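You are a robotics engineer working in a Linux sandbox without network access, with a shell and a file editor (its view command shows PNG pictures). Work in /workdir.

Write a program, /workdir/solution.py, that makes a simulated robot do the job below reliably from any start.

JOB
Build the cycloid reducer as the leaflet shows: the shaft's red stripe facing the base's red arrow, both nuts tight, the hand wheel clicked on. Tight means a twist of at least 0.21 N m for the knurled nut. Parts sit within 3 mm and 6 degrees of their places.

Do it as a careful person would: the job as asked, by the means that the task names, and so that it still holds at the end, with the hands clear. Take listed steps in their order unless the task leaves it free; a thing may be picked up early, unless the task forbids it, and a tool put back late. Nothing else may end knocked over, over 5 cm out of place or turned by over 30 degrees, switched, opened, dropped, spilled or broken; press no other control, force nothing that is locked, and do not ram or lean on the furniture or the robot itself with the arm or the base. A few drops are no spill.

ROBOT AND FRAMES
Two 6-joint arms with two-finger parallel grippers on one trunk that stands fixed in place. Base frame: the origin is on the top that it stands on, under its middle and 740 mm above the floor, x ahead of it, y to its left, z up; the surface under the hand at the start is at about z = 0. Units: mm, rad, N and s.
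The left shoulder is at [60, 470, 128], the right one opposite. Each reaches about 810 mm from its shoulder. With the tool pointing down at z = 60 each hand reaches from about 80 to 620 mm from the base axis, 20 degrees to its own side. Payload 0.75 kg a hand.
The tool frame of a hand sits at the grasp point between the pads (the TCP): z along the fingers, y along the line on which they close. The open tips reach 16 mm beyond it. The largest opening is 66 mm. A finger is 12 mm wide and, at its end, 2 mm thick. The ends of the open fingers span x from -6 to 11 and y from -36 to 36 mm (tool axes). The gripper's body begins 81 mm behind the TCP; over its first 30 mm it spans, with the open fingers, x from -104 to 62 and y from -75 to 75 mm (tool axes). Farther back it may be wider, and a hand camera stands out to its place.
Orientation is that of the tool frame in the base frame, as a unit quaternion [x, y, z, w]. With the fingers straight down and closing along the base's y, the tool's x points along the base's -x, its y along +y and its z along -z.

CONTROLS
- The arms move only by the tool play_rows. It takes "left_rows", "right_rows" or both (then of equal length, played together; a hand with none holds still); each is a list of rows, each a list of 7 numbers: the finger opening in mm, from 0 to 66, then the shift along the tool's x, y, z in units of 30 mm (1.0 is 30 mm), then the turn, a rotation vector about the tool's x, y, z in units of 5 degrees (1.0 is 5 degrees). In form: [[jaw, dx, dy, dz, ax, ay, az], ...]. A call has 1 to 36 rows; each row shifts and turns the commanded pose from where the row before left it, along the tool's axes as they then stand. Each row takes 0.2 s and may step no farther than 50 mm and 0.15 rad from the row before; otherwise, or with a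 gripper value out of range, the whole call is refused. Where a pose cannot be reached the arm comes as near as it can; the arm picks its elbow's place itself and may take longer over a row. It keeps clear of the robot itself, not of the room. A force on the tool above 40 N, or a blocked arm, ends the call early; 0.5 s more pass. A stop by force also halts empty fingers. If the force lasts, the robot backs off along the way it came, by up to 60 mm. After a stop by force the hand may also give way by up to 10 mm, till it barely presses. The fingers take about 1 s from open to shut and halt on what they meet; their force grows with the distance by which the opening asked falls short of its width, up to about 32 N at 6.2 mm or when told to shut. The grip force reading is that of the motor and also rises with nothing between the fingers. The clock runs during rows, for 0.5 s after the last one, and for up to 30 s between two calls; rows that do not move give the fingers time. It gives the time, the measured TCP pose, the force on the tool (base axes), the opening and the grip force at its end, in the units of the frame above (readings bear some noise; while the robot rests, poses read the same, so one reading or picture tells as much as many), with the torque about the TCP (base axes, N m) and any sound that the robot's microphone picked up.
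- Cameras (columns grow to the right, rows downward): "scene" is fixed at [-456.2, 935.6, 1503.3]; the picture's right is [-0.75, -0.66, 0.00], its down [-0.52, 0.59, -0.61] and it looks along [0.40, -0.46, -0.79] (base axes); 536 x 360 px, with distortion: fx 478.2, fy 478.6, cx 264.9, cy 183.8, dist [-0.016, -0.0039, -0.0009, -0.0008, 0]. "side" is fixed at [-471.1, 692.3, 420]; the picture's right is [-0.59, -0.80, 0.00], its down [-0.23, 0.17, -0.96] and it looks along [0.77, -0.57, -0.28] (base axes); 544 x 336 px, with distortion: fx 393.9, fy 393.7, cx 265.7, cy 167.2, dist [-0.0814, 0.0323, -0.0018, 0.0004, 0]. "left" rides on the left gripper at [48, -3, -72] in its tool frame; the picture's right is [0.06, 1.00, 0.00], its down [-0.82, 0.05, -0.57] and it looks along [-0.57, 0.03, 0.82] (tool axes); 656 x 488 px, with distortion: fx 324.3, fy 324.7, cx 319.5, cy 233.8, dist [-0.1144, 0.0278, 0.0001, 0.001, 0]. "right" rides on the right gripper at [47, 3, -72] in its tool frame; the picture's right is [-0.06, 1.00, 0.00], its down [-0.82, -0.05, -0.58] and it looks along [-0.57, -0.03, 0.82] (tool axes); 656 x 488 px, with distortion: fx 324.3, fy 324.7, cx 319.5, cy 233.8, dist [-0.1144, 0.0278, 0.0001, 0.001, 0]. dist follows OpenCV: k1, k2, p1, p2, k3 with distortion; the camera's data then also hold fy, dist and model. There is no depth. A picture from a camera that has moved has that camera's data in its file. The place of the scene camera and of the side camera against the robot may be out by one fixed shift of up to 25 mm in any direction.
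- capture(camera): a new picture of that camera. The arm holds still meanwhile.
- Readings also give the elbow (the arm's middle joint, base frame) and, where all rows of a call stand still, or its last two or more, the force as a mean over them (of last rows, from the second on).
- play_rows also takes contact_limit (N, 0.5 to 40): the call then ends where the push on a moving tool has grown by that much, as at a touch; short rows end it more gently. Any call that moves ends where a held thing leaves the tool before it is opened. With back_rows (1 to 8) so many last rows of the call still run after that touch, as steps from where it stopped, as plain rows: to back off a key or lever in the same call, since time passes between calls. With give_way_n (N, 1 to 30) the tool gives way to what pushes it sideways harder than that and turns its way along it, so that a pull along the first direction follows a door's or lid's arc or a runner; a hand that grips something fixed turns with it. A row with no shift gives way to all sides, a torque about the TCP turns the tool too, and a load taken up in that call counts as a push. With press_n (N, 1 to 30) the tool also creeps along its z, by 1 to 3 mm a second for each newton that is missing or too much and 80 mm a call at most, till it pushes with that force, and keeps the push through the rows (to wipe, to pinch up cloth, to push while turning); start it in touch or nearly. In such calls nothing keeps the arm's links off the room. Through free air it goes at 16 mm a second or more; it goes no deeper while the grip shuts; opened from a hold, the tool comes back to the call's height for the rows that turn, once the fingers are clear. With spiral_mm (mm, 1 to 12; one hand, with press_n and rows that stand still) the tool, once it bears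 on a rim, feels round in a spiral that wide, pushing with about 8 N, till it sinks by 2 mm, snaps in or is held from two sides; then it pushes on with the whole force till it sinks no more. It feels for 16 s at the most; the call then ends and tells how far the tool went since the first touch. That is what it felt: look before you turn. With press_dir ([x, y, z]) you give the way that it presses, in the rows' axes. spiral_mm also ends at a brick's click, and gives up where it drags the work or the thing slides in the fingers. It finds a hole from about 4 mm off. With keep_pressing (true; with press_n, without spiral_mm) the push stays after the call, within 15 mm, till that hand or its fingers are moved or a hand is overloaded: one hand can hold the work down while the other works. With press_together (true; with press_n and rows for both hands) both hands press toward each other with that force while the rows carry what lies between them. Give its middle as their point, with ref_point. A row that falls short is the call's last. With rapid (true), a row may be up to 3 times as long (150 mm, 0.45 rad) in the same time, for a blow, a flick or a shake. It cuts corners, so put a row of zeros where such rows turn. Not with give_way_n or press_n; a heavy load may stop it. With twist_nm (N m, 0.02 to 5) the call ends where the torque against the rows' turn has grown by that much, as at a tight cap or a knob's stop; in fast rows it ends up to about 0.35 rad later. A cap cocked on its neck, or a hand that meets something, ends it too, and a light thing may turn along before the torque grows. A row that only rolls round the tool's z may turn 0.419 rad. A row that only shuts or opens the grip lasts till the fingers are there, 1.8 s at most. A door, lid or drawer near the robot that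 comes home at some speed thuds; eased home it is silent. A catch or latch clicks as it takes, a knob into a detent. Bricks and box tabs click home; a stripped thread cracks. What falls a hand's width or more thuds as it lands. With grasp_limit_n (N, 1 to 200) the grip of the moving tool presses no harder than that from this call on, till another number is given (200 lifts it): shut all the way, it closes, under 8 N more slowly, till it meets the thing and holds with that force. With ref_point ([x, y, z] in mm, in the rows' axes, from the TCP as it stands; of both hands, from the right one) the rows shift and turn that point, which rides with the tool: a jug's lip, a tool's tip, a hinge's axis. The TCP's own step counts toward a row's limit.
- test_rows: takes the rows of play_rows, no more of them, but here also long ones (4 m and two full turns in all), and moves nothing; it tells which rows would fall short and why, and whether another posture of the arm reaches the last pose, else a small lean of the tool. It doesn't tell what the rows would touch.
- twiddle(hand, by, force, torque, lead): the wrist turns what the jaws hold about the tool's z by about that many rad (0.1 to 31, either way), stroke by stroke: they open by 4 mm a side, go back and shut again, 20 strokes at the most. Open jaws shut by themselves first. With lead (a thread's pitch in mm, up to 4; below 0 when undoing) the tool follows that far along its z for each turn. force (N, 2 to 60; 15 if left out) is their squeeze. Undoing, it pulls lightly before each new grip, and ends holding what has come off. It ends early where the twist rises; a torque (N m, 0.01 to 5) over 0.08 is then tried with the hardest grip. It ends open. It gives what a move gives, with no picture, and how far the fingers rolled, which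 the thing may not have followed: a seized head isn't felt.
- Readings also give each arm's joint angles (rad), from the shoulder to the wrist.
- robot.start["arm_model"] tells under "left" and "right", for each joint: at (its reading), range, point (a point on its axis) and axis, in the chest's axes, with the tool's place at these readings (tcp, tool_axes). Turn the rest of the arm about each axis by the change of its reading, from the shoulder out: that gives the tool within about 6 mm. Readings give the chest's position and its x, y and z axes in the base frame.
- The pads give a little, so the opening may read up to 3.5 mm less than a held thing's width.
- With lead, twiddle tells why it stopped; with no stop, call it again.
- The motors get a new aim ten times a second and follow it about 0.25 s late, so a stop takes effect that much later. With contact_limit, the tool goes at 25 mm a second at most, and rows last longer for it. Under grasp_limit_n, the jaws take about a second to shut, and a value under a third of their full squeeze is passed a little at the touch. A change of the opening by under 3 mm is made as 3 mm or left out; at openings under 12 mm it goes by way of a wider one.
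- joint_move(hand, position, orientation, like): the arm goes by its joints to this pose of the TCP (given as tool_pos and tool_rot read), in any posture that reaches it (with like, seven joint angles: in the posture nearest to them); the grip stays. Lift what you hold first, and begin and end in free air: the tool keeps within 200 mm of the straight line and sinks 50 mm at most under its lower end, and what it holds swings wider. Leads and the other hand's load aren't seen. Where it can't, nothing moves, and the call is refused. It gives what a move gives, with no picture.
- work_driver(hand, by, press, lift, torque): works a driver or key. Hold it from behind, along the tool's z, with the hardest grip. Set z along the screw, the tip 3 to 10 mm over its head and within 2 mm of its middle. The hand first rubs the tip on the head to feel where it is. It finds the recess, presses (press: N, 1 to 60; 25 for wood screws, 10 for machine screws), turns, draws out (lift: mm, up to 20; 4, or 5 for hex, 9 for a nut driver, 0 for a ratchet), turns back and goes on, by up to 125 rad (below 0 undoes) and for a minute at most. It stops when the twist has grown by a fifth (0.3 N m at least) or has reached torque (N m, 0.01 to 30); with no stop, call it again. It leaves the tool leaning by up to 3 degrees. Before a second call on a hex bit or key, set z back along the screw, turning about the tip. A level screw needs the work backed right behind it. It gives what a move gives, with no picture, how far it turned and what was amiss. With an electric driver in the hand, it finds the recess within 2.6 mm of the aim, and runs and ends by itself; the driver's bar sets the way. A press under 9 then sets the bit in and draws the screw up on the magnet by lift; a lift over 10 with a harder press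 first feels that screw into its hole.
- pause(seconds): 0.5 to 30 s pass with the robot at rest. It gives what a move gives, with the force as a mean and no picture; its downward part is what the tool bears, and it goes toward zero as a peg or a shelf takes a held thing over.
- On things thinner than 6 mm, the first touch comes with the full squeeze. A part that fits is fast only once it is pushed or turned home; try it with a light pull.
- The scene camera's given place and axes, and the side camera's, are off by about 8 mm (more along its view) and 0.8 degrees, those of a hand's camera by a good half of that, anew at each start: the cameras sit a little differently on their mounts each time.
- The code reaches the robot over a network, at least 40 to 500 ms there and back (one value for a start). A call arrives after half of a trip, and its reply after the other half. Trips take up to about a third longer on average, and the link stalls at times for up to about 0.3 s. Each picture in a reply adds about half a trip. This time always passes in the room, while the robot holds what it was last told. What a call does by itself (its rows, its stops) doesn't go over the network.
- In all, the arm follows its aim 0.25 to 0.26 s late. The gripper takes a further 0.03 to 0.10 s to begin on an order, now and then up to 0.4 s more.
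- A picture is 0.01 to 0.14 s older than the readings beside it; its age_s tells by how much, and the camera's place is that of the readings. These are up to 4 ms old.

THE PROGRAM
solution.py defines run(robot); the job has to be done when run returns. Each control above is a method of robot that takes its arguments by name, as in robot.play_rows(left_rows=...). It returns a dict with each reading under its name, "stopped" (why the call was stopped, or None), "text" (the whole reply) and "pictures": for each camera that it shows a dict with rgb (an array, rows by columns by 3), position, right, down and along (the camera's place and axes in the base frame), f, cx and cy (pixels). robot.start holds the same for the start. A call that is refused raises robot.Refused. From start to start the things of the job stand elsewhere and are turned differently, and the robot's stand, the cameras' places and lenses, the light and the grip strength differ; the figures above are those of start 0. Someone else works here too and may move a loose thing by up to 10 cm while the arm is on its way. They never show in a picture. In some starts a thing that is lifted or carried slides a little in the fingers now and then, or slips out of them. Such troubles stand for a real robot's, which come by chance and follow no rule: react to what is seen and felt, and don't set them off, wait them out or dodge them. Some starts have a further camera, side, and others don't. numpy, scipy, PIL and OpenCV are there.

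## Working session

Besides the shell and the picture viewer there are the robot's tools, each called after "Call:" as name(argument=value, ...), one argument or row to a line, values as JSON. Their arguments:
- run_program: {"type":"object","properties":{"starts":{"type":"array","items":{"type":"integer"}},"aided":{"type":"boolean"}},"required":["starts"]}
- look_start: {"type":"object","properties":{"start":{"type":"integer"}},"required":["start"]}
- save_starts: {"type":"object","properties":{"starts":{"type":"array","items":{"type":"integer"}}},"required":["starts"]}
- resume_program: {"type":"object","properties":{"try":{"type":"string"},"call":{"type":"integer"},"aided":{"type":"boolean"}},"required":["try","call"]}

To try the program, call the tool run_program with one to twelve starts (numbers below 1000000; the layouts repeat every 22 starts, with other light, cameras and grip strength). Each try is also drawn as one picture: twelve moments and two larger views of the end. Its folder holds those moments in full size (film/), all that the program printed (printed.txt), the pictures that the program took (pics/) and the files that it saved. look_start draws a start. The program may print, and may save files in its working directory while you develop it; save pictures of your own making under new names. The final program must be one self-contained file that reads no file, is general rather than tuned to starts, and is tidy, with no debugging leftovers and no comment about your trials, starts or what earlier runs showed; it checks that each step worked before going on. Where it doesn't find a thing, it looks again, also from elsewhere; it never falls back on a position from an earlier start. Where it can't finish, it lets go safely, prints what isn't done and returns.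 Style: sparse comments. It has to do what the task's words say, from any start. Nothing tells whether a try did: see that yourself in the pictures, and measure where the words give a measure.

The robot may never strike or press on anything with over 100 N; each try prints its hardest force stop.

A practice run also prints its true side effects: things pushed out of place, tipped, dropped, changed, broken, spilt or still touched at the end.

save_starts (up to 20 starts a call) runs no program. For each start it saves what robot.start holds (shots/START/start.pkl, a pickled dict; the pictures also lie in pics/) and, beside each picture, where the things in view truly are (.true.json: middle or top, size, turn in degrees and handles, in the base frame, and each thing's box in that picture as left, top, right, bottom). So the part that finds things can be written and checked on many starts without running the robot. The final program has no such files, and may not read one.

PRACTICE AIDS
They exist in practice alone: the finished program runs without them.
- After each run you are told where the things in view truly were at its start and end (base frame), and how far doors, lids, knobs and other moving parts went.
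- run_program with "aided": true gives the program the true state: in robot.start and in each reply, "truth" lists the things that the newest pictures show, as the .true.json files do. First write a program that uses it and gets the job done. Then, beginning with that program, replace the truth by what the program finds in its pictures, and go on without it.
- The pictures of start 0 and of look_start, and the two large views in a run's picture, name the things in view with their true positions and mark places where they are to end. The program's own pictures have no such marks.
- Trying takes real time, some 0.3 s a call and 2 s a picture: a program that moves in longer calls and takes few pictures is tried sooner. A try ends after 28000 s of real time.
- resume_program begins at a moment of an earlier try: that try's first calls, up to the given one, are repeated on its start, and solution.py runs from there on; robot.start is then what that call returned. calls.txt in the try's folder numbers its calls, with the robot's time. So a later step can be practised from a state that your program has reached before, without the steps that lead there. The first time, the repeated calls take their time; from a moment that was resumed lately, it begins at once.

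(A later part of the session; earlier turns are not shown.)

```bash
cd /workdir; cat src/30_arm.py src/40_find.py src/41_spot.py
```

```text
# ---------------------------------------------------------------- arms

OPEN = 66.0
STICKY = np.array([0, 0, 0.007, 0.004, 0, 0.003])
JOINT_RANGE = np.array([(-2.9, 2.9), (-1.5, 1.38), (0.3, 2.84), (-2.9, 2.9), (0.3, 2.14), (-2.98, 2.98)])


class Arm:
    """One arm. Poses given to it are true ones: it allows for its reading errors and for the joints' friction."""

    def __init__(self, robot, name):
        self.robot, self.name, self.side = robot, name, 1 if name == "left" else -1
        model = robot.start["arm_model"][name]
        points = np.array(model["point"])
        self.shoulder = points[1] + robot.start["chest position"]
        self.links = norm(np.diff([points[1], points[3], points[5], model["tcp"]], axis=0), axis=1)
        self.errors = np.zeros(10)
        self.drag = np.zeros((2, 6))
        self.snaps = 0
        self.read(robot.start)
        self.aim, self.lost, self.jaw = self.q.copy(), True, min(OPEN, self.gap)
        picture = robot.start["pictures"][name]
        self.lens = Lens(picture)
        self.listed_mount = self.mount = inv(self.fk(self.q)) @ camera_pose(picture)
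        self.mount_fits = []
        self.check_mount(View(self, picture))

    def fk(self, q):
        upper = rz(q[0]) @ ry(q[1])
        fore = upper @ ry(q[2])
        hand = fore @ rz(q[3]) @ ry(q[4]) @ rz(q[5])
        return frame(self.shoulder + self.links @ [upper[:, 2], fore[:, 2], hand[:, 2]], hand)

    def ik(self, T):
        upper, fore, hand = self.links
        w = T[:3, 3] - hand * T[:3, 2] - self.shoulder
        elbow = math.acos(np.clip((w @ w - upper ** 2 - fore ** 2) / (2 * upper * fore), -1, 1))
        waist = math.atan2(w[1], w[0])
        shoulder = (math.atan2(math.hypot(w[0], w[1]), w[2])
                    - math.atan2(fore * math.sin(elbow), upper + fore * math.cos(elbow)))
        R = (rz(waist) @ ry(shoulder + elbow)).T @ T[:3, :3]
        return np.array([waist, shoulder, elbow, math.atan2(R[1, 2], R[0, 2]), math.acos(np.clip(R[2, 2], -1, 1)),
                         math.atan2(R[2, 1], -R[2, 0])])

    @staticmethod
    def load(q):
        """Roughly the weight that bears on each joint."""
        pitch = q[1] + q[2]
        hand = ry(pitch) @ rz(q[3]) @ ry(q[4])
        elbow = math.sin(pitch) + 0.25 * hand[0, 2]
        return np.array([0, elbow + 1.4 * math.sin(q[1]), elbow, -math.sin(pitch) * hand[1, 2], -hand[2, 0], 0])

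    def bend(self, q, errors=None):
        errors = self.errors if errors is None else errors
        return errors[:6] + np.r_[0, errors[6:], 0] * self.load(q)

    def true_pose(self, q, errors=None):
        return self.fk(q + self.bend(q, errors))

    def joints(self, T):
        q = self.ik(T)
        return q - self.bend(q - self.bend(q))

    def slack(self, T):
        """Radians by which the joints keep inside their ranges at this pose."""
        q = self.joints(T)
        return min((q - JOINT_RANGE[:, 0]).min(), (JOINT_RANGE[:, 1] - q).min())

    def read(self, reply):
        self.reply = reply
        self.snaps += any(sound in str(reply.get("heard")) for sound in ("snap", "click"))
        turn = Rotation.from_quat(reply[self.name + "_tool_rot"]).as_matrix()
        self.q = self.ik(frame(reply[self.name + "_tool_pos"], turn))
        self.gap = reply[self.name + "_finger_gap"]
        return reply

    @property
    def pose(self):
        return self.true_pose(self.q)

    @property
    def torque(self):
        """N m against a clockwise turn, seen from above."""
        return self.reply[self.name + "_wrist_torque"][2]

    def look(self):
        return View(self, self.robot.capture(camera=self.name)["pictures"][self.name])

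    def eased(self, T):
        """The pose, tipped outward about the TCP as far as the arm needs to reach it."""
        tip = tipped(T[:3, 3] - self.shoulder, 0.02)
        for _ in range(45):
            q = self.joints(T)
            if q[2] > JOINT_RANGE[2, 0] and q[4] < JOINT_RANGE[4, 1]:
                break
            T = frame(T[:3, 3], tip @ T[:3, :3])
        return T

    def arc(self, A, B):
        """Poses from A to B on a swing about the waist, the wrist rolling the way that its range allows."""
        def spun(T, waist, roll):
            return frame(self.shoulder, rz(waist)) @ frame(-self.shoulder) @ T @ frame(R=rz(roll))
        a, b = self.ik(A)[[0, 5]], self.ik(B)[[0, 5]]
        A0, B0 = spun(A, *-a), spun(B, *-b)
        spin = rotvec(A0[:3, :3].T @ B0[:3, :3])
        radius = max(norm(T[:2, 3] - self.shoulder[:2]) for T in (A, B))
        length = math.hypot(norm(B0[:3, 3] - A0[:3, 3]), radius * (b[0] - a[0]))
        n = int(max(length / 38, (norm(spin) + abs(b[0] - a[0] - b[1] + a[1])) / 0.125, abs(b[1] - a[1]) / 0.2)) + 1
        poses = []
        for t in np.r_[(np.arange(n) + 0.4) / n, 1 - 0.15 / n, 1]:
            T = frame(A0[:3, 3] + t * (B0[:3, 3] - A0[:3, 3]), A0[:3, :3] @ rotation(t * spin))
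            poses.append(self.eased(spun(T, *(a + t * (b - a)))))
        return poses

    def lag(self, q):
        """How far each joint trails its aim when it rises (first row) and when it falls."""
        weight = self.load(q)[1]
        middle = np.array([0, 13.4 * weight, 5.5, 0, 0, 0])
        half = np.array([3, 7 + 7 * abs(weight), 8, 2.5, 4, 3])
        return np.array([middle - half, middle + half]) / 1000 + self.drag

    def send(self, rows, **options):
        """Plays rows; False if they were cut short, which leaves the commanded pose unknown."""
        for i in range(0, len(rows), 36):
            part = [[float(v) for v in row] for row in rows[i:i + 36]]
            reply = self.read(self.robot.play_rows(**{self.name + "_rows": part}, **options))
            if reply["stopped"] or "out of reach" in reply["text"] or "press_n" in options:
                self.aim, self.lost = self.q - self.lag(self.q).mean(0), True
                return False
        return True

    def play(self, aims, jaws=None, **options):
        rows, T = [], self.fk(self.aim)
        for aim, jaw in zip(aims, jaws or [self.jaw] * len(aims)):
            for step in between(T, self.fk(aim), 49, 0.145):
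                d = untwist(inv(T) @ step)
                rows.append([jaw, *d[:3] / 30, *d[3:] / 5])
                T = step
            self.aim, self.jaw = aim, jaw
        return self.send(rows, **options)

    def roll(self, to, step, jaw, **options):
        """Sets the fingers, then turns the last joint alone."""
        if self.lost:
            self.resync()
        way = to - self.aim[5]
        n = int(abs(way) / step) + 1
        rows = [[jaw, 0, 0, 0, 0, 0, 0]] * (jaw != self.jaw) + [[jaw, 0, 0, 0, 0, 0, math.degrees(way / n) / 5]] * n
        self.aim, self.jaw = np.r_[self.aim[:5], to], jaw
        return self.send(rows, **options)

    def press(self, force, rows=3, **options):
        """Pushes straight down by feel."""
        self.send([[self.jaw, 0, 0, 0, 0, 0, 0]] * rows, press_n=force, press_dir=(-self.pose[2, :3]).tolist(), **options)

    def shove(self, rows):
        """Drives straight down against what it touches, till the robot's force limit ends the move."""
        self.send([[self.jaw, *(-0.2 * self.pose[2, :3]), 0, 0, 0]] * rows)
        self.lost = True

    def resync(self):
        """Makes the commanded pose known again."""
        self.aim = self.q - self.lag(self.q).mean(0)
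        T = self.fk(self.aim)
        try:
            self.read(self.robot.joint_move(hand=self.name, position=T[:3, 3].tolist(),
                                            orientation=Rotation.from_matrix(T[:3, :3]).as_quat().tolist()))
        except self.robot.Refused:
            self.aim = self.q.copy()
        self.lost = False

    def lead(self, goals):
        """Aims that pull the joints through these angles against their friction."""
        aims, at, trail = [], self.q, self.q - self.aim
        for q in goals:
            lag = self.lag(q)
            trail = np.where(q > at + 0.0008, lag[0], np.where(q < at - 0.0008, lag[1], np.clip(trail, *lag)))
            at = np.where(abs(q - at) > 0.0008, q, at)
            aims.append(at - trail)
        return aims

    def track(self, goals, jaw=None, **options):
        """Moves through these joint angles and comes to rest; False if the move was cut short."""
        if self.lost:
            self.resync()
        self.jaw = self.jaw if jaw is None else jaw
        aims = self.lead(goals)
        return self.play(aims + [aims[-1]] * 2 + [goals[-1] - self.lag(goals[-1]).mean(0)], **options)

    def follow(self, poses, jaw=None, **options):
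        return self.track([self.joints(T) for T in poses], jaw, **options)

    def swung(self, q, point, z):
        """These joint angles with the shoulder turned so that a point of the tool is at the height z."""
        q = q.copy()
        for _ in range(2):
            at = apply(self.true_pose(q), point)
            q[1] += (at[2] - z) / norm(at[:2] - self.shoulder[:2])
        return q

    def dip(self, point, z):
        """Brings a point of the tool to a height by the shoulder alone; friction keeps the other joints exact."""
        start = apply(self.pose, point)[2]
        return self.track([self.swung(self.q, point, h) for h in np.linspace(start, z, 2 + int(abs(start - z) / 3))[1:]])

    def settle(self, goal, point=(0, 0, 16), within=1.2, above=0.0, height=2.0, yaw=1.0, tries=3):
        """Corrects by the readings till a dip by `above` would put a point of the tool where `goal` has it."""
        target, wanted, fine = apply(goal, point), self.joints(goal), np.eye(6)[[0, 1, 4]]
        for _ in range(tries):
            landed = self.true_pose(self.swung(self.q, point, target[2]))
            high = apply(self.pose, point)[2] - target[2] - above
            turn = np.degrees(rotvec(landed[:3, :3] @ goal[:3, :3].T))
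            note("    settle", apply(landed, point)[:2] - target[:2], high, turn)
            if norm(apply(landed, point) - target) < within and abs(high) < height and norm(turn) < 1 and abs(turn[2]) < yaw:
                break
            q = np.where(abs(wanted - self.q) < STICKY, self.q, wanted)
            at = np.array([apply(self.true_pose(q + d), point) for d in (0, *fine / 1000)])
            q = self.swung(q + np.linalg.solve((at[1:] - at[0]).T, target - at[0]) @ fine / 1000, point, target[2] + above)
            if abs(q[1] - self.q[1]) * norm(target[:2] - self.shoulder[:2]) < height:
                q[1] = self.q[1]
            error = q - self.q
            if not self.track([q]):
                return False
            self.drag[(error < 0).astype(int), np.arange(6)] += (abs(error) > 0.0008) * np.clip(0.5 * (self.q - q), -0.003, 0.003)
            self.drag = np.clip(self.drag, -0.012, 0.012)
        return True

    def glide(self, goal, step=8.0, jaw=None):
        return self.follow([self.eased(T) for T in between(self.pose, goal, step)], jaw)

    def grip(self, jaw, **options):
        return self.play([self.aim], [jaw], **options)

    def release(self, jaw, rise):
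        """Stops pushing, opens and rises."""
        if self.lost:
            self.resync()
        slack = self.q - self.lag(self.q).mean(0)
        self.play([slack] * 3, [self.jaw, self.jaw, jaw])
        return self.glide(shifted(self.pose, z=rise), 10)

    def check_mount(self, view):
        """Refines where the camera sits by the fingers' outline."""
        shifts = sorted(itertools.product((-4, 0, 4), (-4, 0, 4), (-8, 0, 8)), key=norm)
        spread = (5, 3, 5, 0.3, 0.3, 0.3)
        starts = [(*s, 0, 0, 0) for s in (shifts[:1] if self.mount_fits else shifts)]
        fit = view.search(Fingers(view.gap), view.tool, spread, starts, 0.9, (14, 10, 6, 4, 3, 2))
        if fit.score > 0.8:
            self.mount_fits.append(untwist(inv(self.listed_mount) @ inv(fit.pose) @ view.camera))
            self.mount = self.listed_mount @ twist(np.median(self.mount_fits, axis=0))


# ---------------------------------------------------------------- finding things

ON_TABLE = (6, 6, 0, 0, 0, 0)


def tints(view):
    """Per pixel, against the table's own colour: log green/red, log blue/green and log brightness."""
    if view.tints is None:
        r, g, b = np.moveaxis(2 * np.log(view.soft), 2, 0)
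        tint = np.dstack([g - r, b - g, g])
        some = tint[::4, ::4][view.hidden[::4, ::4] == 0]
        teal = some[(some[:, 0] > 0.22) & (abs(some[:, 1]) < 0.3)]
        view.tints = tint - np.median(teal if len(teal) > 200 else some, axis=0)
    return view.tints


def foreign(view):
    """From -1 on the bare table to 1 on anything else."""
    tint = tints(view)
    return np.clip((np.hypot(tint[..., 0], tint[..., 1]) - 0.25) / 0.1, -1, 1).astype(np.float32)


def plan_view(view, values, z, step=4):
    """A picture's values laid out on the level z, 0 where it shows nothing; and the places of the cells."""
    eye = view.camera[:3, 3]
    offsets = np.arange(-500, 501, step)
    grid = np.dstack([*np.meshgrid(eye[0] + offsets, eye[1] + offsets), np.full((len(offsets),) * 2, z)])
    X = apply(inv(view.camera), grid.reshape(-1, 3))
    uv = view.lens.project(X)
    shown = (view.shows(uv) & (X[:, 2] > 0.5 * norm(X[:, :2], axis=1))).reshape(grid.shape[:2])
    laid = cv2.remap(values, uv.reshape(*shown.shape, 2).astype(np.float32), None, cv2.INTER_LINEAR)
    return laid * shown, grid


def find_rectangle(view, length, width, z):
    """Where something of this size stands out best from the table around it: pose and merit up to 2."""
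    laid, grid = plan_view(view, foreign(view), z)
    x, y = np.meshgrid(*[np.arange(-160, 161, 4)] * 2)
    best = (0, None)
    for yaw in np.radians(np.arange(0, 180, 5)):
        out = np.maximum(abs(x * math.cos(yaw) + y * math.sin(yaw)) - length / 2,
                         abs(y * math.cos(yaw) - x * math.sin(yaw)) - width / 2)
        inside, band = out < -2, (out > 6) & (out < 26)
        kernel = (inside / inside.sum() - band / band.sum()).astype(np.float32)
        merit = cv2.filter2D(laid, -1, kernel, borderType=cv2.BORDER_CONSTANT)
        i = np.unravel_index(merit.argmax(), merit.shape)
        if merit[i] > best[0]:
            best = (merit[i], frame((*grid[i][:2], 0), rz(yaw)))
    return best[1], best[0]


def nearby(step):
    return [(x * step, y * step, 0, 0, 0, 0) for x, y in sorted(itertools.product((0, -1, 1), repeat=2), key=norm)]


def find_base(view, shape):
    """The base's fit in a picture, from no knowledge of its place; None if it isn't there."""
    middle, merit = find_rectangle(view, 200, 144, 10)
    if merit < 0.9:
        return None
    fits = []
    for turn in (0, math.pi):
        guess = middle @ frame(R=rz(turn)) @ frame((0, 6, 0))
        rough = view.search(shape, guess, (10, 10, 10, 2, 2, 4), nearby(6), 0.75)
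        fits.append(view.fit(shape, rough.pose, (10, 10, 20, 5, 5, 4), (4, 3, 2, 2)))
    fit = max(fits, key=lambda f: f.score)
    return fit if fit.score > 0.6 and fit.count > 200 else None


class Sighting:
    """The base as one picture shows it, in the camera's frame."""

    def __init__(self, view, fit):
        self.arm, self.q, self.seen = view.arm, view.q, inv(view.camera) @ fit.pose
        doubt = np.linalg.inv(fit.information + 1e-4 * np.eye(6)) + np.diag([0.3, 0.3, 0.3, 0.1, 0.1, 0.1]) ** 2
        self.weight = np.linalg.cholesky(np.linalg.inv(doubt)).T

    def base(self, errors=None):
        return self.arm.true_pose(self.q, errors) @ self.arm.mount @ self.seen


def calibrate(arms, sightings):
    """Fits the arms' reading errors so that all sightings agree on one level base; returns its pose."""
    spread = np.radians([0.5, 0.6, 0.6, 2, 2.5, 2.5, 0.2, 0.2, 0.6, 0.6])
    first = sightings[0].base()

    def unpack(x):
        return ({arm: x[3 + 10 * i:13 + 10 * i] * spread for i, arm in enumerate(arms)},
                frame((first[0, 3] + x[0], first[1, 3] + x[1], 0), rz(heading(first) + x[2] / 50)))

    def misses(x):
        errors, base = unpack(x)
        return np.concatenate([x[3:], *(s.weight @ untwist(inv(base) @ s.base(errors[s.arm])) for s in sightings)])

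    errors, base = unpack(least_squares(misses, np.zeros(3 + 10 * len(arms)), loss="soft_l1", f_scale=2).x)
    for arm in arms:
        arm.errors = errors[arm]
    return base


def colour_masks(view):
    u, v, light = np.moveaxis(tints(view), 2, 0)
    red = (u < -0.9) & (v > -0.3)
    grey = (u < -0.24) & (abs(v) < 0.22) & ~red
    masks = dict(red=red, yellow=(v < -0.25) & (u < -0.05), green=(v < -0.25) & (u >= -0.05), blue=(v > 0.2) & ~red,
                 grey=grey, dark=grey & (light < 0.25), white=grey & (light > 0.1), steel=grey | red, table=np.hypot(u, v) < 0.25)
    return {name: mask & (view.hidden == 0) for name, mask in masks.items()}


def seeds(view, mask, kind):
    """Places where a patch of a part's colour and size lies."""
    if kind is BAR:
        middle, merit = find_rectangle(view, 188, 40, 20)
        return [middle[:2, 3]] if merit > 0.9 else []
    laid, grid = plan_view(view, mask.astype(np.float32), kind.middle, 2.5)
    size = kind.radius / 2.5
    dense = cv2.GaussianBlur(laid, (0, 0), 0.7 * size)
    if kind is TUBE:
        labels, count = ndimage.label(dense > 0.3)
        return [grid[labels == i][:, :2].mean(0) for i in range(1, count + 1)]
    merit = dense - cv2.GaussianBlur(laid, (0, 0), 1.5 * size)
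    return grid[(merit == ndimage.maximum_filter(merit, int(size) * 2 + 1)) & (merit > 0.22 * kind.share)][:, :2]


def table_around(view, masks, kind, pose, gap):
    """The share of bare table on a band round a part."""
    def grown(by):
        return view.silhouette(kind.shape.solids + (0, 0, by, 0, 0), pose) > 0
    band = grown(gap + 5) & ~grown(gap) & (view.hidden == 0)
    return masks["table"][band].mean() if band.any() else 0


def redness(view, pose):
    """From 0 to 1: how red the picture is where a shaft at this pose shows its marks."""
    marks = SHAFT_MARKS[unhidden(SHAFT_MARKS, apply(inv(pose), view.camera[:3, 3]), SHAFT.shape.solids)]
    uv = view.pixels(apply(pose, marks))
    col, row = np.round(uv[view.shows(uv)]).astype(int).T
    return (np.clip((-tints(view)[row, col, 0] - 0.45) / 0.3, 0, 1).sum() + 0.3) / (len(col) + 1)


def fit_upright(view, kind, guess):
    """A part's fit near a place, whichever way it is turned."""
    reach = float(np.clip(1500 / norm(guess[:3, 3] - view.camera[:3, 3]), 4, 10))
    spread, reaches = (6, 6, 1, 0, 0, 10 if kind.symmetry else 0), (reach, 4, 3, 2, 2)
    if kind is SHAFT:
        cam = view.search(SHAFT_CAM, guess, (6, 6, 1, 0, 0, 0), nearby(4), 0.8, reaches).pose
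        fits = [view.fit(kind.shape, cam @ frame(R=rz(a)) @ frame((0, THROW, 0)), (2, 2, 1, 0, 0, 8), (3, 2, 2)) for a in YAWS]
        return max(fits, key=lambda f: f.score + 0.5 * redness(view, f.pose))
    if kind.symmetry:
        turns = np.radians(np.arange(0, 360 / kind.symmetry, 10.3))
        guess = max((view.fit(kind.shape, guess @ frame(R=rz(a)), spread, reaches[:4]) for a in turns), key=lambda f: f.score).pose
    return view.search(kind.shape, guess, spread, nearby(min(4, kind.radius / 3)), 0.8, reaches)


def judge(view, masks, kind, fit):
    """From 0 to 1: how well edges, colour and surroundings speak for this part at this pose."""
    body = view.silhouette(kind.shape.solids, fit.pose) > 0
    shown = body & (view.hidden == 0)
    in_sight = view.shows(view.pixels(apply(fit.pose, kind.shape.fixed[:, :3]))).mean()
    if in_sight < 0.6 or not shown.any() or (kind.colour != "blue" and masks["blue"][shown].mean() > 0.12):
        return 0
    merit = fit.score * min(1, masks[kind.colour][shown].mean() / kind.share) * min(1, in_sight / 0.85)
    if kind is SHAFT:
        merit *= min(1, 0.5 + redness(view, fit.pose))
    return merit * min(1, table_around(view, masks, kind, fit.pose, 8 if kind is BAR else 2) / 0.6)


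def spot_parts(view, kinds, expected=None):
    """The upright parts of these kinds that a picture shows on the table; with `expected`, only those at that place."""
    masks, spots = colour_masks(view), []
    for kind in kinds:
        places = list(seeds(view, masks[kind.colour], kind))
        if expected is not None:
            places = [at for at in places if norm(at - expected) < 20] + [expected]
        for at, level in itertools.product(places, {kind.level, 0}):
            guess = frame((*at, level))
            way = guess[:3, 3] - view.camera[:3, 3]
            if norm(way) > 580 or norm(way[:2]) > -1.4 * way[2] or table_around(view, masks, kind, guess, 8) < 0.3:
                continue
            fit = fit_upright(view, kind, guess)
            spots.append(Part(kind, fit.pose, judge(view, masks, kind, fit)))
    return [spot for spot in spots if spot.merit > 0.45]


def find_leaflet(views):
    """Upright cylinders that hold the leaning leaflet: found by the white strip whose foot borders on the table."""
    xs, ys = np.arange(400, 720, 5), np.arange(-600, 600, 5)
    grid = np.dstack([*np.meshgrid(xs, ys), np.zeros((len(ys), len(xs)))]).reshape(-1, 3)
    white, table = np.zeros((2, len(grid)), bool)
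    for view in views:
        uv = view.pixels(grid)
        shown = view.shows(uv) & (apply(inv(view.camera), grid)[:, 2] > 100)
        col, row = np.round(uv[shown]).astype(int).T
        white[shown] |= colour_masks(view)["white"][row, col]
        table[shown] |= foreign(view)[row, col] < -0.9
    shape = (len(ys), len(xs))
    labels, count = ndimage.label(ndimage.binary_opening(
        ndimage.binary_closing(white.reshape(shape), iterations=3) & ~table.reshape(shape), iterations=2))
    if count == 0:
        return np.zeros((0, 5))
    sheet = labels == np.bincount(labels.ravel())[1:].argmax() + 1
    y, x = ys[sheet.any(1)], xs[sheet.argmax(1)][sheet.any(1)]
    pairs = [(i, j) for i in range(0, len(y), 3) for j in range(i + 8, len(y), 3)]
    slopes = [(i, (x[j] - x[i]) / (y[j] - y[i])) for i, j in pairs]
    straight = [(abs(x - x[i] - s * (y - y[i])) < 9) for i, s in slopes if abs(s) < 0.8]
    if not straight:
        return np.zeros((0, 5))
    foot = max(straight, key=np.sum)
    slope, offset = np.polyfit(y[foot], x[foot], 1)
    back = np.array([1, -slope]) / math.hypot(1, slope)
    return np.array([(*((offset + slope * t, t) + back * d), 20, 0, 1.45 * (d - 5))
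                     for t in np.arange(y[foot].min() + 5, y[foot].max() + 10, 20) for d in range(20, 190, 20)])
```

```bash
cd /workdir; cat src/50_plan.py src/60_cell.py
```

```text
# ---------------------------------------------------------------- planning

PAD = 12.0
SHAFT_TOP = 104.0
TILTS = np.radians([0, 10, -10, 20, -20, 30, -30])
YAWS = np.radians(np.arange(0, 360, 15))
RELAY = 25.0
NEVER = 1000.0


def hand_points(gap):
    """Points on the gripper's hull, in the tool frame."""
    points = []
    for z in (16, 11, 4, -5, -18, -33, -49, -65, -81):
        back = 16 - z
        for x in np.linspace(-4 - 0.31 * back, 10 + 0.19 * back, 3 + back // 25):
            for y in np.linspace(min(0.1 * back, 5), 2.5 + 0.43 * back, 2 + back // 30):
                points += [(x, gap / 2 + y, z), (x, -gap / 2 - y, z)]
    points += itertools.product((-32, -11, 11, 32), range(-75, 76, 15), (-81,))
    points += itertools.product((-104, -86, -68, -50), (-30, -10, 10, 30), (-81, -125))
    points += itertools.product((36, 49, 62), (-16, 0, 16), (-58, -86))
    points += itertools.product((-35, 0, 35), (-40, 40), (-120, -160, -200))
    return np.array(points, float)


def clearance(X, obstacles):
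    near = obstacles[norm(obstacles[:, :2] - X[:, :2].mean(0), axis=1) < obstacles[:, 2] + 200]
    beside = np.hypot(X[:, :1] - near[:, 0], X[:, 1:2] - near[:, 1]) - near[:, 2]
    above = X[:, 2:] - near[:, 3]
    return np.where((beside > 0) & (above > 0), np.hypot(beside, above), np.maximum(beside, above)).min(initial=60)


def grasp_pose(kind, foot, yaw, tilt):
    """The tool's pose round an upright part."""
    R = downward(yaw, tilt)
    at = foot + (0, 0, kind.grip + 16 - PAD + 6 * abs(math.sin(tilt)))
    return frame(at - R @ (0 if kind is NUT else 3, 0, PAD), R)


def pose_cost(arm, T, hull, obstacles, rise):
    """How awkward a tool pose is that must be reached from `rise` above."""
    if min(arm.slack(T), arm.slack(shifted(T, z=rise))) < 0:
        return NEVER
    q = arm.joints(T)
    room = clearance(apply(T, hull), obstacles)
    if room < 0.5:
        return NEVER
    stretch = max(0, 0.75 - arm.joints(shifted(T, z=rise))[2])
    return max(0, 9 - room) ** 2 / 4 + 15 * stretch + 0.3 * abs(q[5]) + 4 * max(0, abs(q[5]) - 2.6) + abs(q[3])


class Seat:
    """Where a part belongs, in the base's frame. Coming down, its foot passes `top` and may catch at each of `gates`."""

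    def __init__(self, kind, at, z, gates, top=None, turn=0.0):
        self.kind, self.pose, self.z = kind, frame((*at, z), rz(turn)), z
        self.gates, self.top = gates, top or gates[0]


def seats():
    """The leaflet's steps in their order."""
    return [[Seat(BEARING, (0, 0), 14, [19.5])],
            [Seat(SHAFT, (0, 0), 16, [32])],
            [Seat(ROLLER, at, 32, [49.5]) for at in PINS],
            [Seat(BUSH, CAM, 35, [59.5], SHAFT_TOP)],
            [Seat(DISC, CAM, 35, [59, 50], SHAFT_TOP, -math.pi / 2)],
            [Seat(TUBE, at, 14, [88]) for at in STUDS],
            [Seat(BAR, (0, 0), 62, [88], SHAFT_TOP)],
            [Seat(GUIDE, (0, 0), 62, [SHAFT_TOP, 72])],
            [Seat(NUT, at, 72, [88]) for at in STUDS],
            [Seat(WHEEL, (0, 0), 90, [SHAFT_TOP])]]


class Move:
    """One way to carry a part: the arm, and the tool's yaw and tilt where it takes the part."""

    def __init__(self, cost=NEVER, arm=None, yaw=0.0, tilt=0.0):
        self.cost, self.arm, self.yaw, self.tilt = cost, arm, yaw, tilt


class Planner:
    """Weighs grasps against the obstacles as they stand now."""

    def __init__(self, job):
        self.job, self.known = job, {}

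    def cost(self, arm, kind, foot, yaw, tilt, rise, without=None, opening=14):
        key = (arm, kind, *foot, round(wrap(yaw), 2), tilt, rise, without)
            if (kind, opening) not in self.known:
                self.known[kind, opening] = hand_points(kind.width + opening)
            if without not in self.known:
                self.known[without] = self.job.obstacles(without)
            self.known[key] = pose_cost(arm, grasp_pose(kind, foot, yaw, tilt), self.known[kind, opening],
                                        self.known[without], rise)

    def picks(self, arm, part, tilt):
        yaws = heading(part.pose) + np.array([0, math.pi]) if part.kind is BAR else YAWS
        for yaw in yaws:
            cost = self.cost(arm, part.kind, part.pose[:3, 3], yaw, tilt, part.kind.height - part.kind.grip + 8, part)
            cost += sum(30 for a, y, t in part.tried if a is arm and abs(wrap(yaw - y)) < 0.3 and abs(t - tilt) < 0.1)
            if cost < NEVER:
                yield cost + 20 * abs(tilt), yaw

    def put(self, arm, part, goal, rise, yaw, tilt, symmetry):
        """The least cost of setting down a part that was taken at this yaw."""
        yaws = YAWS
        if symmetry:
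            yaws = yaw - heading(part.pose) + heading(goal) + 2 * math.pi / symmetry * np.arange(symmetry)
        return min(self.cost(arm, part.kind, goal[:3, 3], y, tilt, rise, part, 6) for y in yaws)

    def direct(self, part, goal, rise, tilts, symmetry, arms=None):
        best = Move()
        for tilt, arm in itertools.product(tilts, arms or self.job.arms):
            if best.cost < 20 * abs(tilt):
                break
            for cost, yaw in sorted(self.picks(arm, part, tilt)):
                if cost > best.cost:
                    break
                cost += self.put(arm, part, goal, rise, yaw, tilt, symmetry)
                if cost < best.cost:
                    best = Move(cost, arm, yaw, tilt)
                if not symmetry:
                    break
        return best

    def to_seat(self, part, seat):
        goal, rise = self.job.base @ seat.pose, seat.top + 8 - seat.z
        tilts = {NUT: TILTS[:1], BAR: TILTS, SHAFT: TILTS}.get(part.kind, TILTS[:5])
        best = self.direct(part, goal, rise, tilts, part.kind.symmetry)
        if part.kind is SHAFT and best.cost > 8:
            unturned = self.direct(part, goal, rise, tilts, 0)
            best = unturned if unturned.cost + 5 < best.cost else best
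        return best

    def relay(self, part, seat):
        """A move to a free place on the table from which the part can go straight to its seat."""
        places, room = self.job.free_places(part)
        far = np.max([norm(places - arm.shoulder[:2], axis=1) for arm in self.job.arms], axis=0)
        merit = np.minimum(room, 45) - 0.25 * np.maximum(far - 520, 0) - 0.02 * norm(places - part.at, axis=1)
        best = (NEVER, None, None)
        for place in places[np.argsort(-merit)][room[np.argsort(-merit)] > 15][:40:2]:
            goal = frame((*place, 0), part.pose[:3, :3])
            move = self.direct(part, goal, 20, TILTS, 2 * (part.kind is BAR))
            if move.cost < best[0]:
                home, part.pose = part.pose, goal
                total = move.cost + self.to_seat(part, seat).cost
                part.pose = home
                best = min(best, (total, move, goal), key=lambda b: b[0])
            if best[0] < 12:
                break
        return best


# ---------------------------------------------------------------- the workplace

# Where the left hand looks over the table from: x, y, yaw and tilt. The right hand's are mirrored.
SURVEY = [(270, 130, -90, -25), (170, 260, -100, -20), (370, 280, -80, -25), (300, 500, -90, -25), (300, 430, 60, -25)]
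EVERYWHERE = [np.array([x, y], float) for x in (360, 90) for y in range(-560, 561, 160)]
POLE = [(0, 0, 46, 50), (0, 0, 36, 95), (-12, 0, 24, 140), (-35, 0, 24, 400), (-70, 0, 24, 600)]
ARM_FOOT = [(102, 12), (96, 128), (86, 190), (62, 400)]
PLATE_COLUMNS = [(x, y, 14, 0, 13) for x in range(-88, 89, 16) for y in range(-66, 55, 15)] + [(0, 0, 21, 0, 19)]


class Cell:
    """The arms, what stands on the table, and the ways between."""

    def __init__(self, robot):
        self.robot = robot
        self.arms = [Arm(robot, "left"), Arm(robot, "right")]
        self.base, self.shape, self.sightings = None, bare_base(), []
        self.loose, self.built, self.looks = [], [], 0
        self.fixed = np.array(POLE + [(*arm.shoulder[:2], *column) for arm in self.arms for column in ARM_FOOT], float)

    def obstacles(self, without=None):
        """Columns for all that stands on the table, apart from one part and what it rests on."""
        ignored = REST if without is not None and without.kind is BAR else None
        rows = [self.fixed, *(part.columns() for part in self.loose if part is not without and part.kind is not ignored)]
        if self.base is not None:
            rows.append(columns(np.vstack([self.shape.solids, PLATE_COLUMNS]), self.base))
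        return np.vstack(rows)

    def free_places(self, part):
        """Places on the table, and the room that a part would have round it at each."""
        obstacles = self.obstacles(part if part.kind is not BAR else None)
        places = np.array(list(itertools.product(range(100, 461, 20), range(-500, 501, 20))), float)
        return places, np.min([(norm(places[:, None] + own[:2] - part.at - obstacles[:, :2], axis=2) - obstacles[:, 2]).min(1) - own[2]
                               for own in part.columns()], axis=0)

    @staticmethod
    def outward(arm, T):
        """A step that takes a pose away from the arm's own foot or from the pole, where either is near."""
        for middle, near in ((arm.shoulder[:2], 260), (np.zeros(2), 240)):
            way = T[:2, 3] - middle
            if norm(way) < near:
                return way / norm(way) * (near - norm(way))
        return np.zeros(2)

    def route(self, arm, goal, load=None):
        """Up, across and down to the goal, no higher than the obstacles call for."""
        hull, obstacles, start = hand_points(arm.jaw), self.obstacles(), arm.pose
        hull = hull if load is None else np.vstack([hull, load])

        def room(poses):
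            return min(clearance(apply(T, hull), obstacles) for T in poses)

        best = (-math.inf,)
        for height, wide in sorted(itertools.product(range(65, 270, 15), (0, 1)), key=lambda c: c[0] + 50 * c[1]):
            A, B = (shifted(T, z=max(0, height - apply(T, hull)[:, 2].min())) for T in (start, goal))
            A2, B2 = (shifted(T, *wide * self.outward(arm, T)) for T in (A, B))
            across = arm.arc(A2, B2)
            if wide:
                across = [arm.eased(T) for T in between(A, A2)] + across + [arm.eased(T) for T in between(B2, B)]
            spare = room(across) - max(min(18, room([A, B]) - 2), 8 if height < 110 else 1)
            if spare > best[0] + 1 or spare > 0:
                best = (spare, A, across, B)
            if spare > 0:
                break
        _, A, across, B = best
        up = [arm.eased(T) for T in between(start, A, 20)] if A[2, 3] > start[2, 3] + 1 else []
        down = [arm.eased(T) for T in between(B, goal, 20)] if B[2, 3] > goal[2, 3] + 1 else []
        return up + up[-1:] + across + down

    def go(self, arm, goal, jaw=None, load=None):
        if not arm.follow(self.route(arm, goal, load), jaw):
            note("STOP", arm.reply["text"])
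            raise Trouble(f"the {arm.name} arm was stopped on its way: {arm.reply['stopped'] or 'out of reach'}")

    def park(self, arm):
        if arm.pose[1, 3] * arm.side < 480 or arm.pose[2, 3] < 200:
            self.go(arm, frame((*(arm.shoulder[:2] + polar(250, 0.3 * arm.side)), 240), downward(0.3 * arm.side)), OPEN)

    def travel(self, arm, goal, jaw=None, load=None):
        self.park(self.arms[1 - self.arms.index(arm)])
        self.go(arm, arm.eased(goal), jaw, load)

    def look(self, arm):
        view = arm.look()
        if arm.gap > 60 and len(arm.mount_fits) < 7:
            arm.check_mount(view)
        return view.hide_fingers()

    def nearer_arm(self, at):
        return min(self.arms, key=lambda arm: norm(at - arm.shoulder[:2]))

    def look_at(self, arm, at, height=250, roll=0.0, jaw=OPEN, load=None):
        """A picture of a place on the table from above."""
        way = at - arm.shoulder[:2]
        waist = arm.side * np.clip(arm.side * azimuth(way), -1.25, 0.6)
        stand = arm.shoulder[:2] + polar(np.clip(norm(way), 250, 430), waist)
        stand[0] = min(stand[0], 400)
        R = tipped(at - stand, math.atan2(norm(at - stand), height + 80)) @ downward(waist + roll, -0.3)
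        self.travel(arm, frame((*stand, height), R), jaw, load)
        return self.look(arm)

    def survey(self):
        views = []
        for arm in self.arms:
            for x, y, yaw, tilt in SURVEY:
                self.travel(arm, frame((x, y * arm.side, 280), downward(*np.radians([yaw * arm.side, tilt]))), OPEN)
                views.append(self.look(arm))
                self.note_base(views[-1])
            if self.sightings:
                views += [self.view_base(arm, 0, 70), self.view_base(arm, 1.2 * arm.side, 40)]
        for at in itertools.product((260, 400, 120), (0, 180, -180)):
            if self.base is None and self.note_base(self.look_at(self.nearer_arm(at), np.array(at), 280)):
                views += [self.view_base(arm, roll * arm.side, 60) for arm in self.arms for roll in (0, 1.2)]
        if self.base is None:
            raise Trouble("the base was not found")
        self.fixed = np.vstack([self.fixed, find_leaflet(views)[:, [0, 1, 2, 4]]])
        self.take_stock([spot for view in views for spot in spot_parts(view, KINDS)])
        self.search(KINDS[:-1], EVERYWHERE)

    def note_base(self, view):
        fit = find_base(view, self.shape)
        if fit:
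            self.sightings.append(Sighting(view, fit))
            self.base = calibrate(self.arms, self.sightings)
        return fit

    def view_base(self, arm, roll, back):
        yaw = azimuth(self.base[:2, 3] - arm.shoulder[:2]) + roll
        self.travel(arm, frame((*(self.base[:2, 3] - polar(back, yaw)), 170), downward(yaw)), OPEN)
        view = self.look(arm)
        fit = view.search(self.shape, self.base, (8, 8, 8, 2, 2, 2), nearby(5), 0.7)
        if fit.score > 0.6:
            self.sightings.append(Sighting(view, view.fit(self.shape, fit.pose, (9, 9, 9, 3, 3, 3), (3, 2, 2))))
            self.base = calibrate(self.arms, self.sightings)
        return view

    def find_base_again(self, arm, load=None):
        for roll in (0, 1.2, -1.2):
            fit = find_base(self.look_at(arm, self.base[:2, 3], 250, roll, None, load), self.shape)
            if fit:
                note("base again", untwist(inv(self.base) @ fit.pose), fit.score)
                self.base = levelled(fit.pose)
                return
        raise Trouble("the base is not where it was")

    def lacking(self, kind):
        return kind.count - sum(thing.kind is kind for thing in self.loose + self.built)

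    def take_stock(self, spots):
        for spot in sorted(spots, key=lambda s: -s.merit):
            taken = self.obstacles(spot)
            free = (norm(taken[:, :2] - spot.at, axis=1) > taken[:, 2] + 5).all()
            if free and spot.merit > 0.55 and -130 < spot.at[0] < 640 and abs(spot.at[1]) < 720 and self.lacking(spot.kind) > 0:
                self.loose.append(spot)
                note("found", spot.kind.name, spot.at, spot.merit)

    def search(self, kinds, places):
        """Looks at one place after another, each time from another side, while parts of these kinds are missing."""
        for at in places:
            missing = [kind for kind in kinds if self.lacking(kind)]
            if missing:
                self.looks += 1
                self.take_stock(spot_parts(self.look_at(self.nearer_arm(at), at, roll=(1.3, 0, -1.3)[self.looks % 3]), missing))
```

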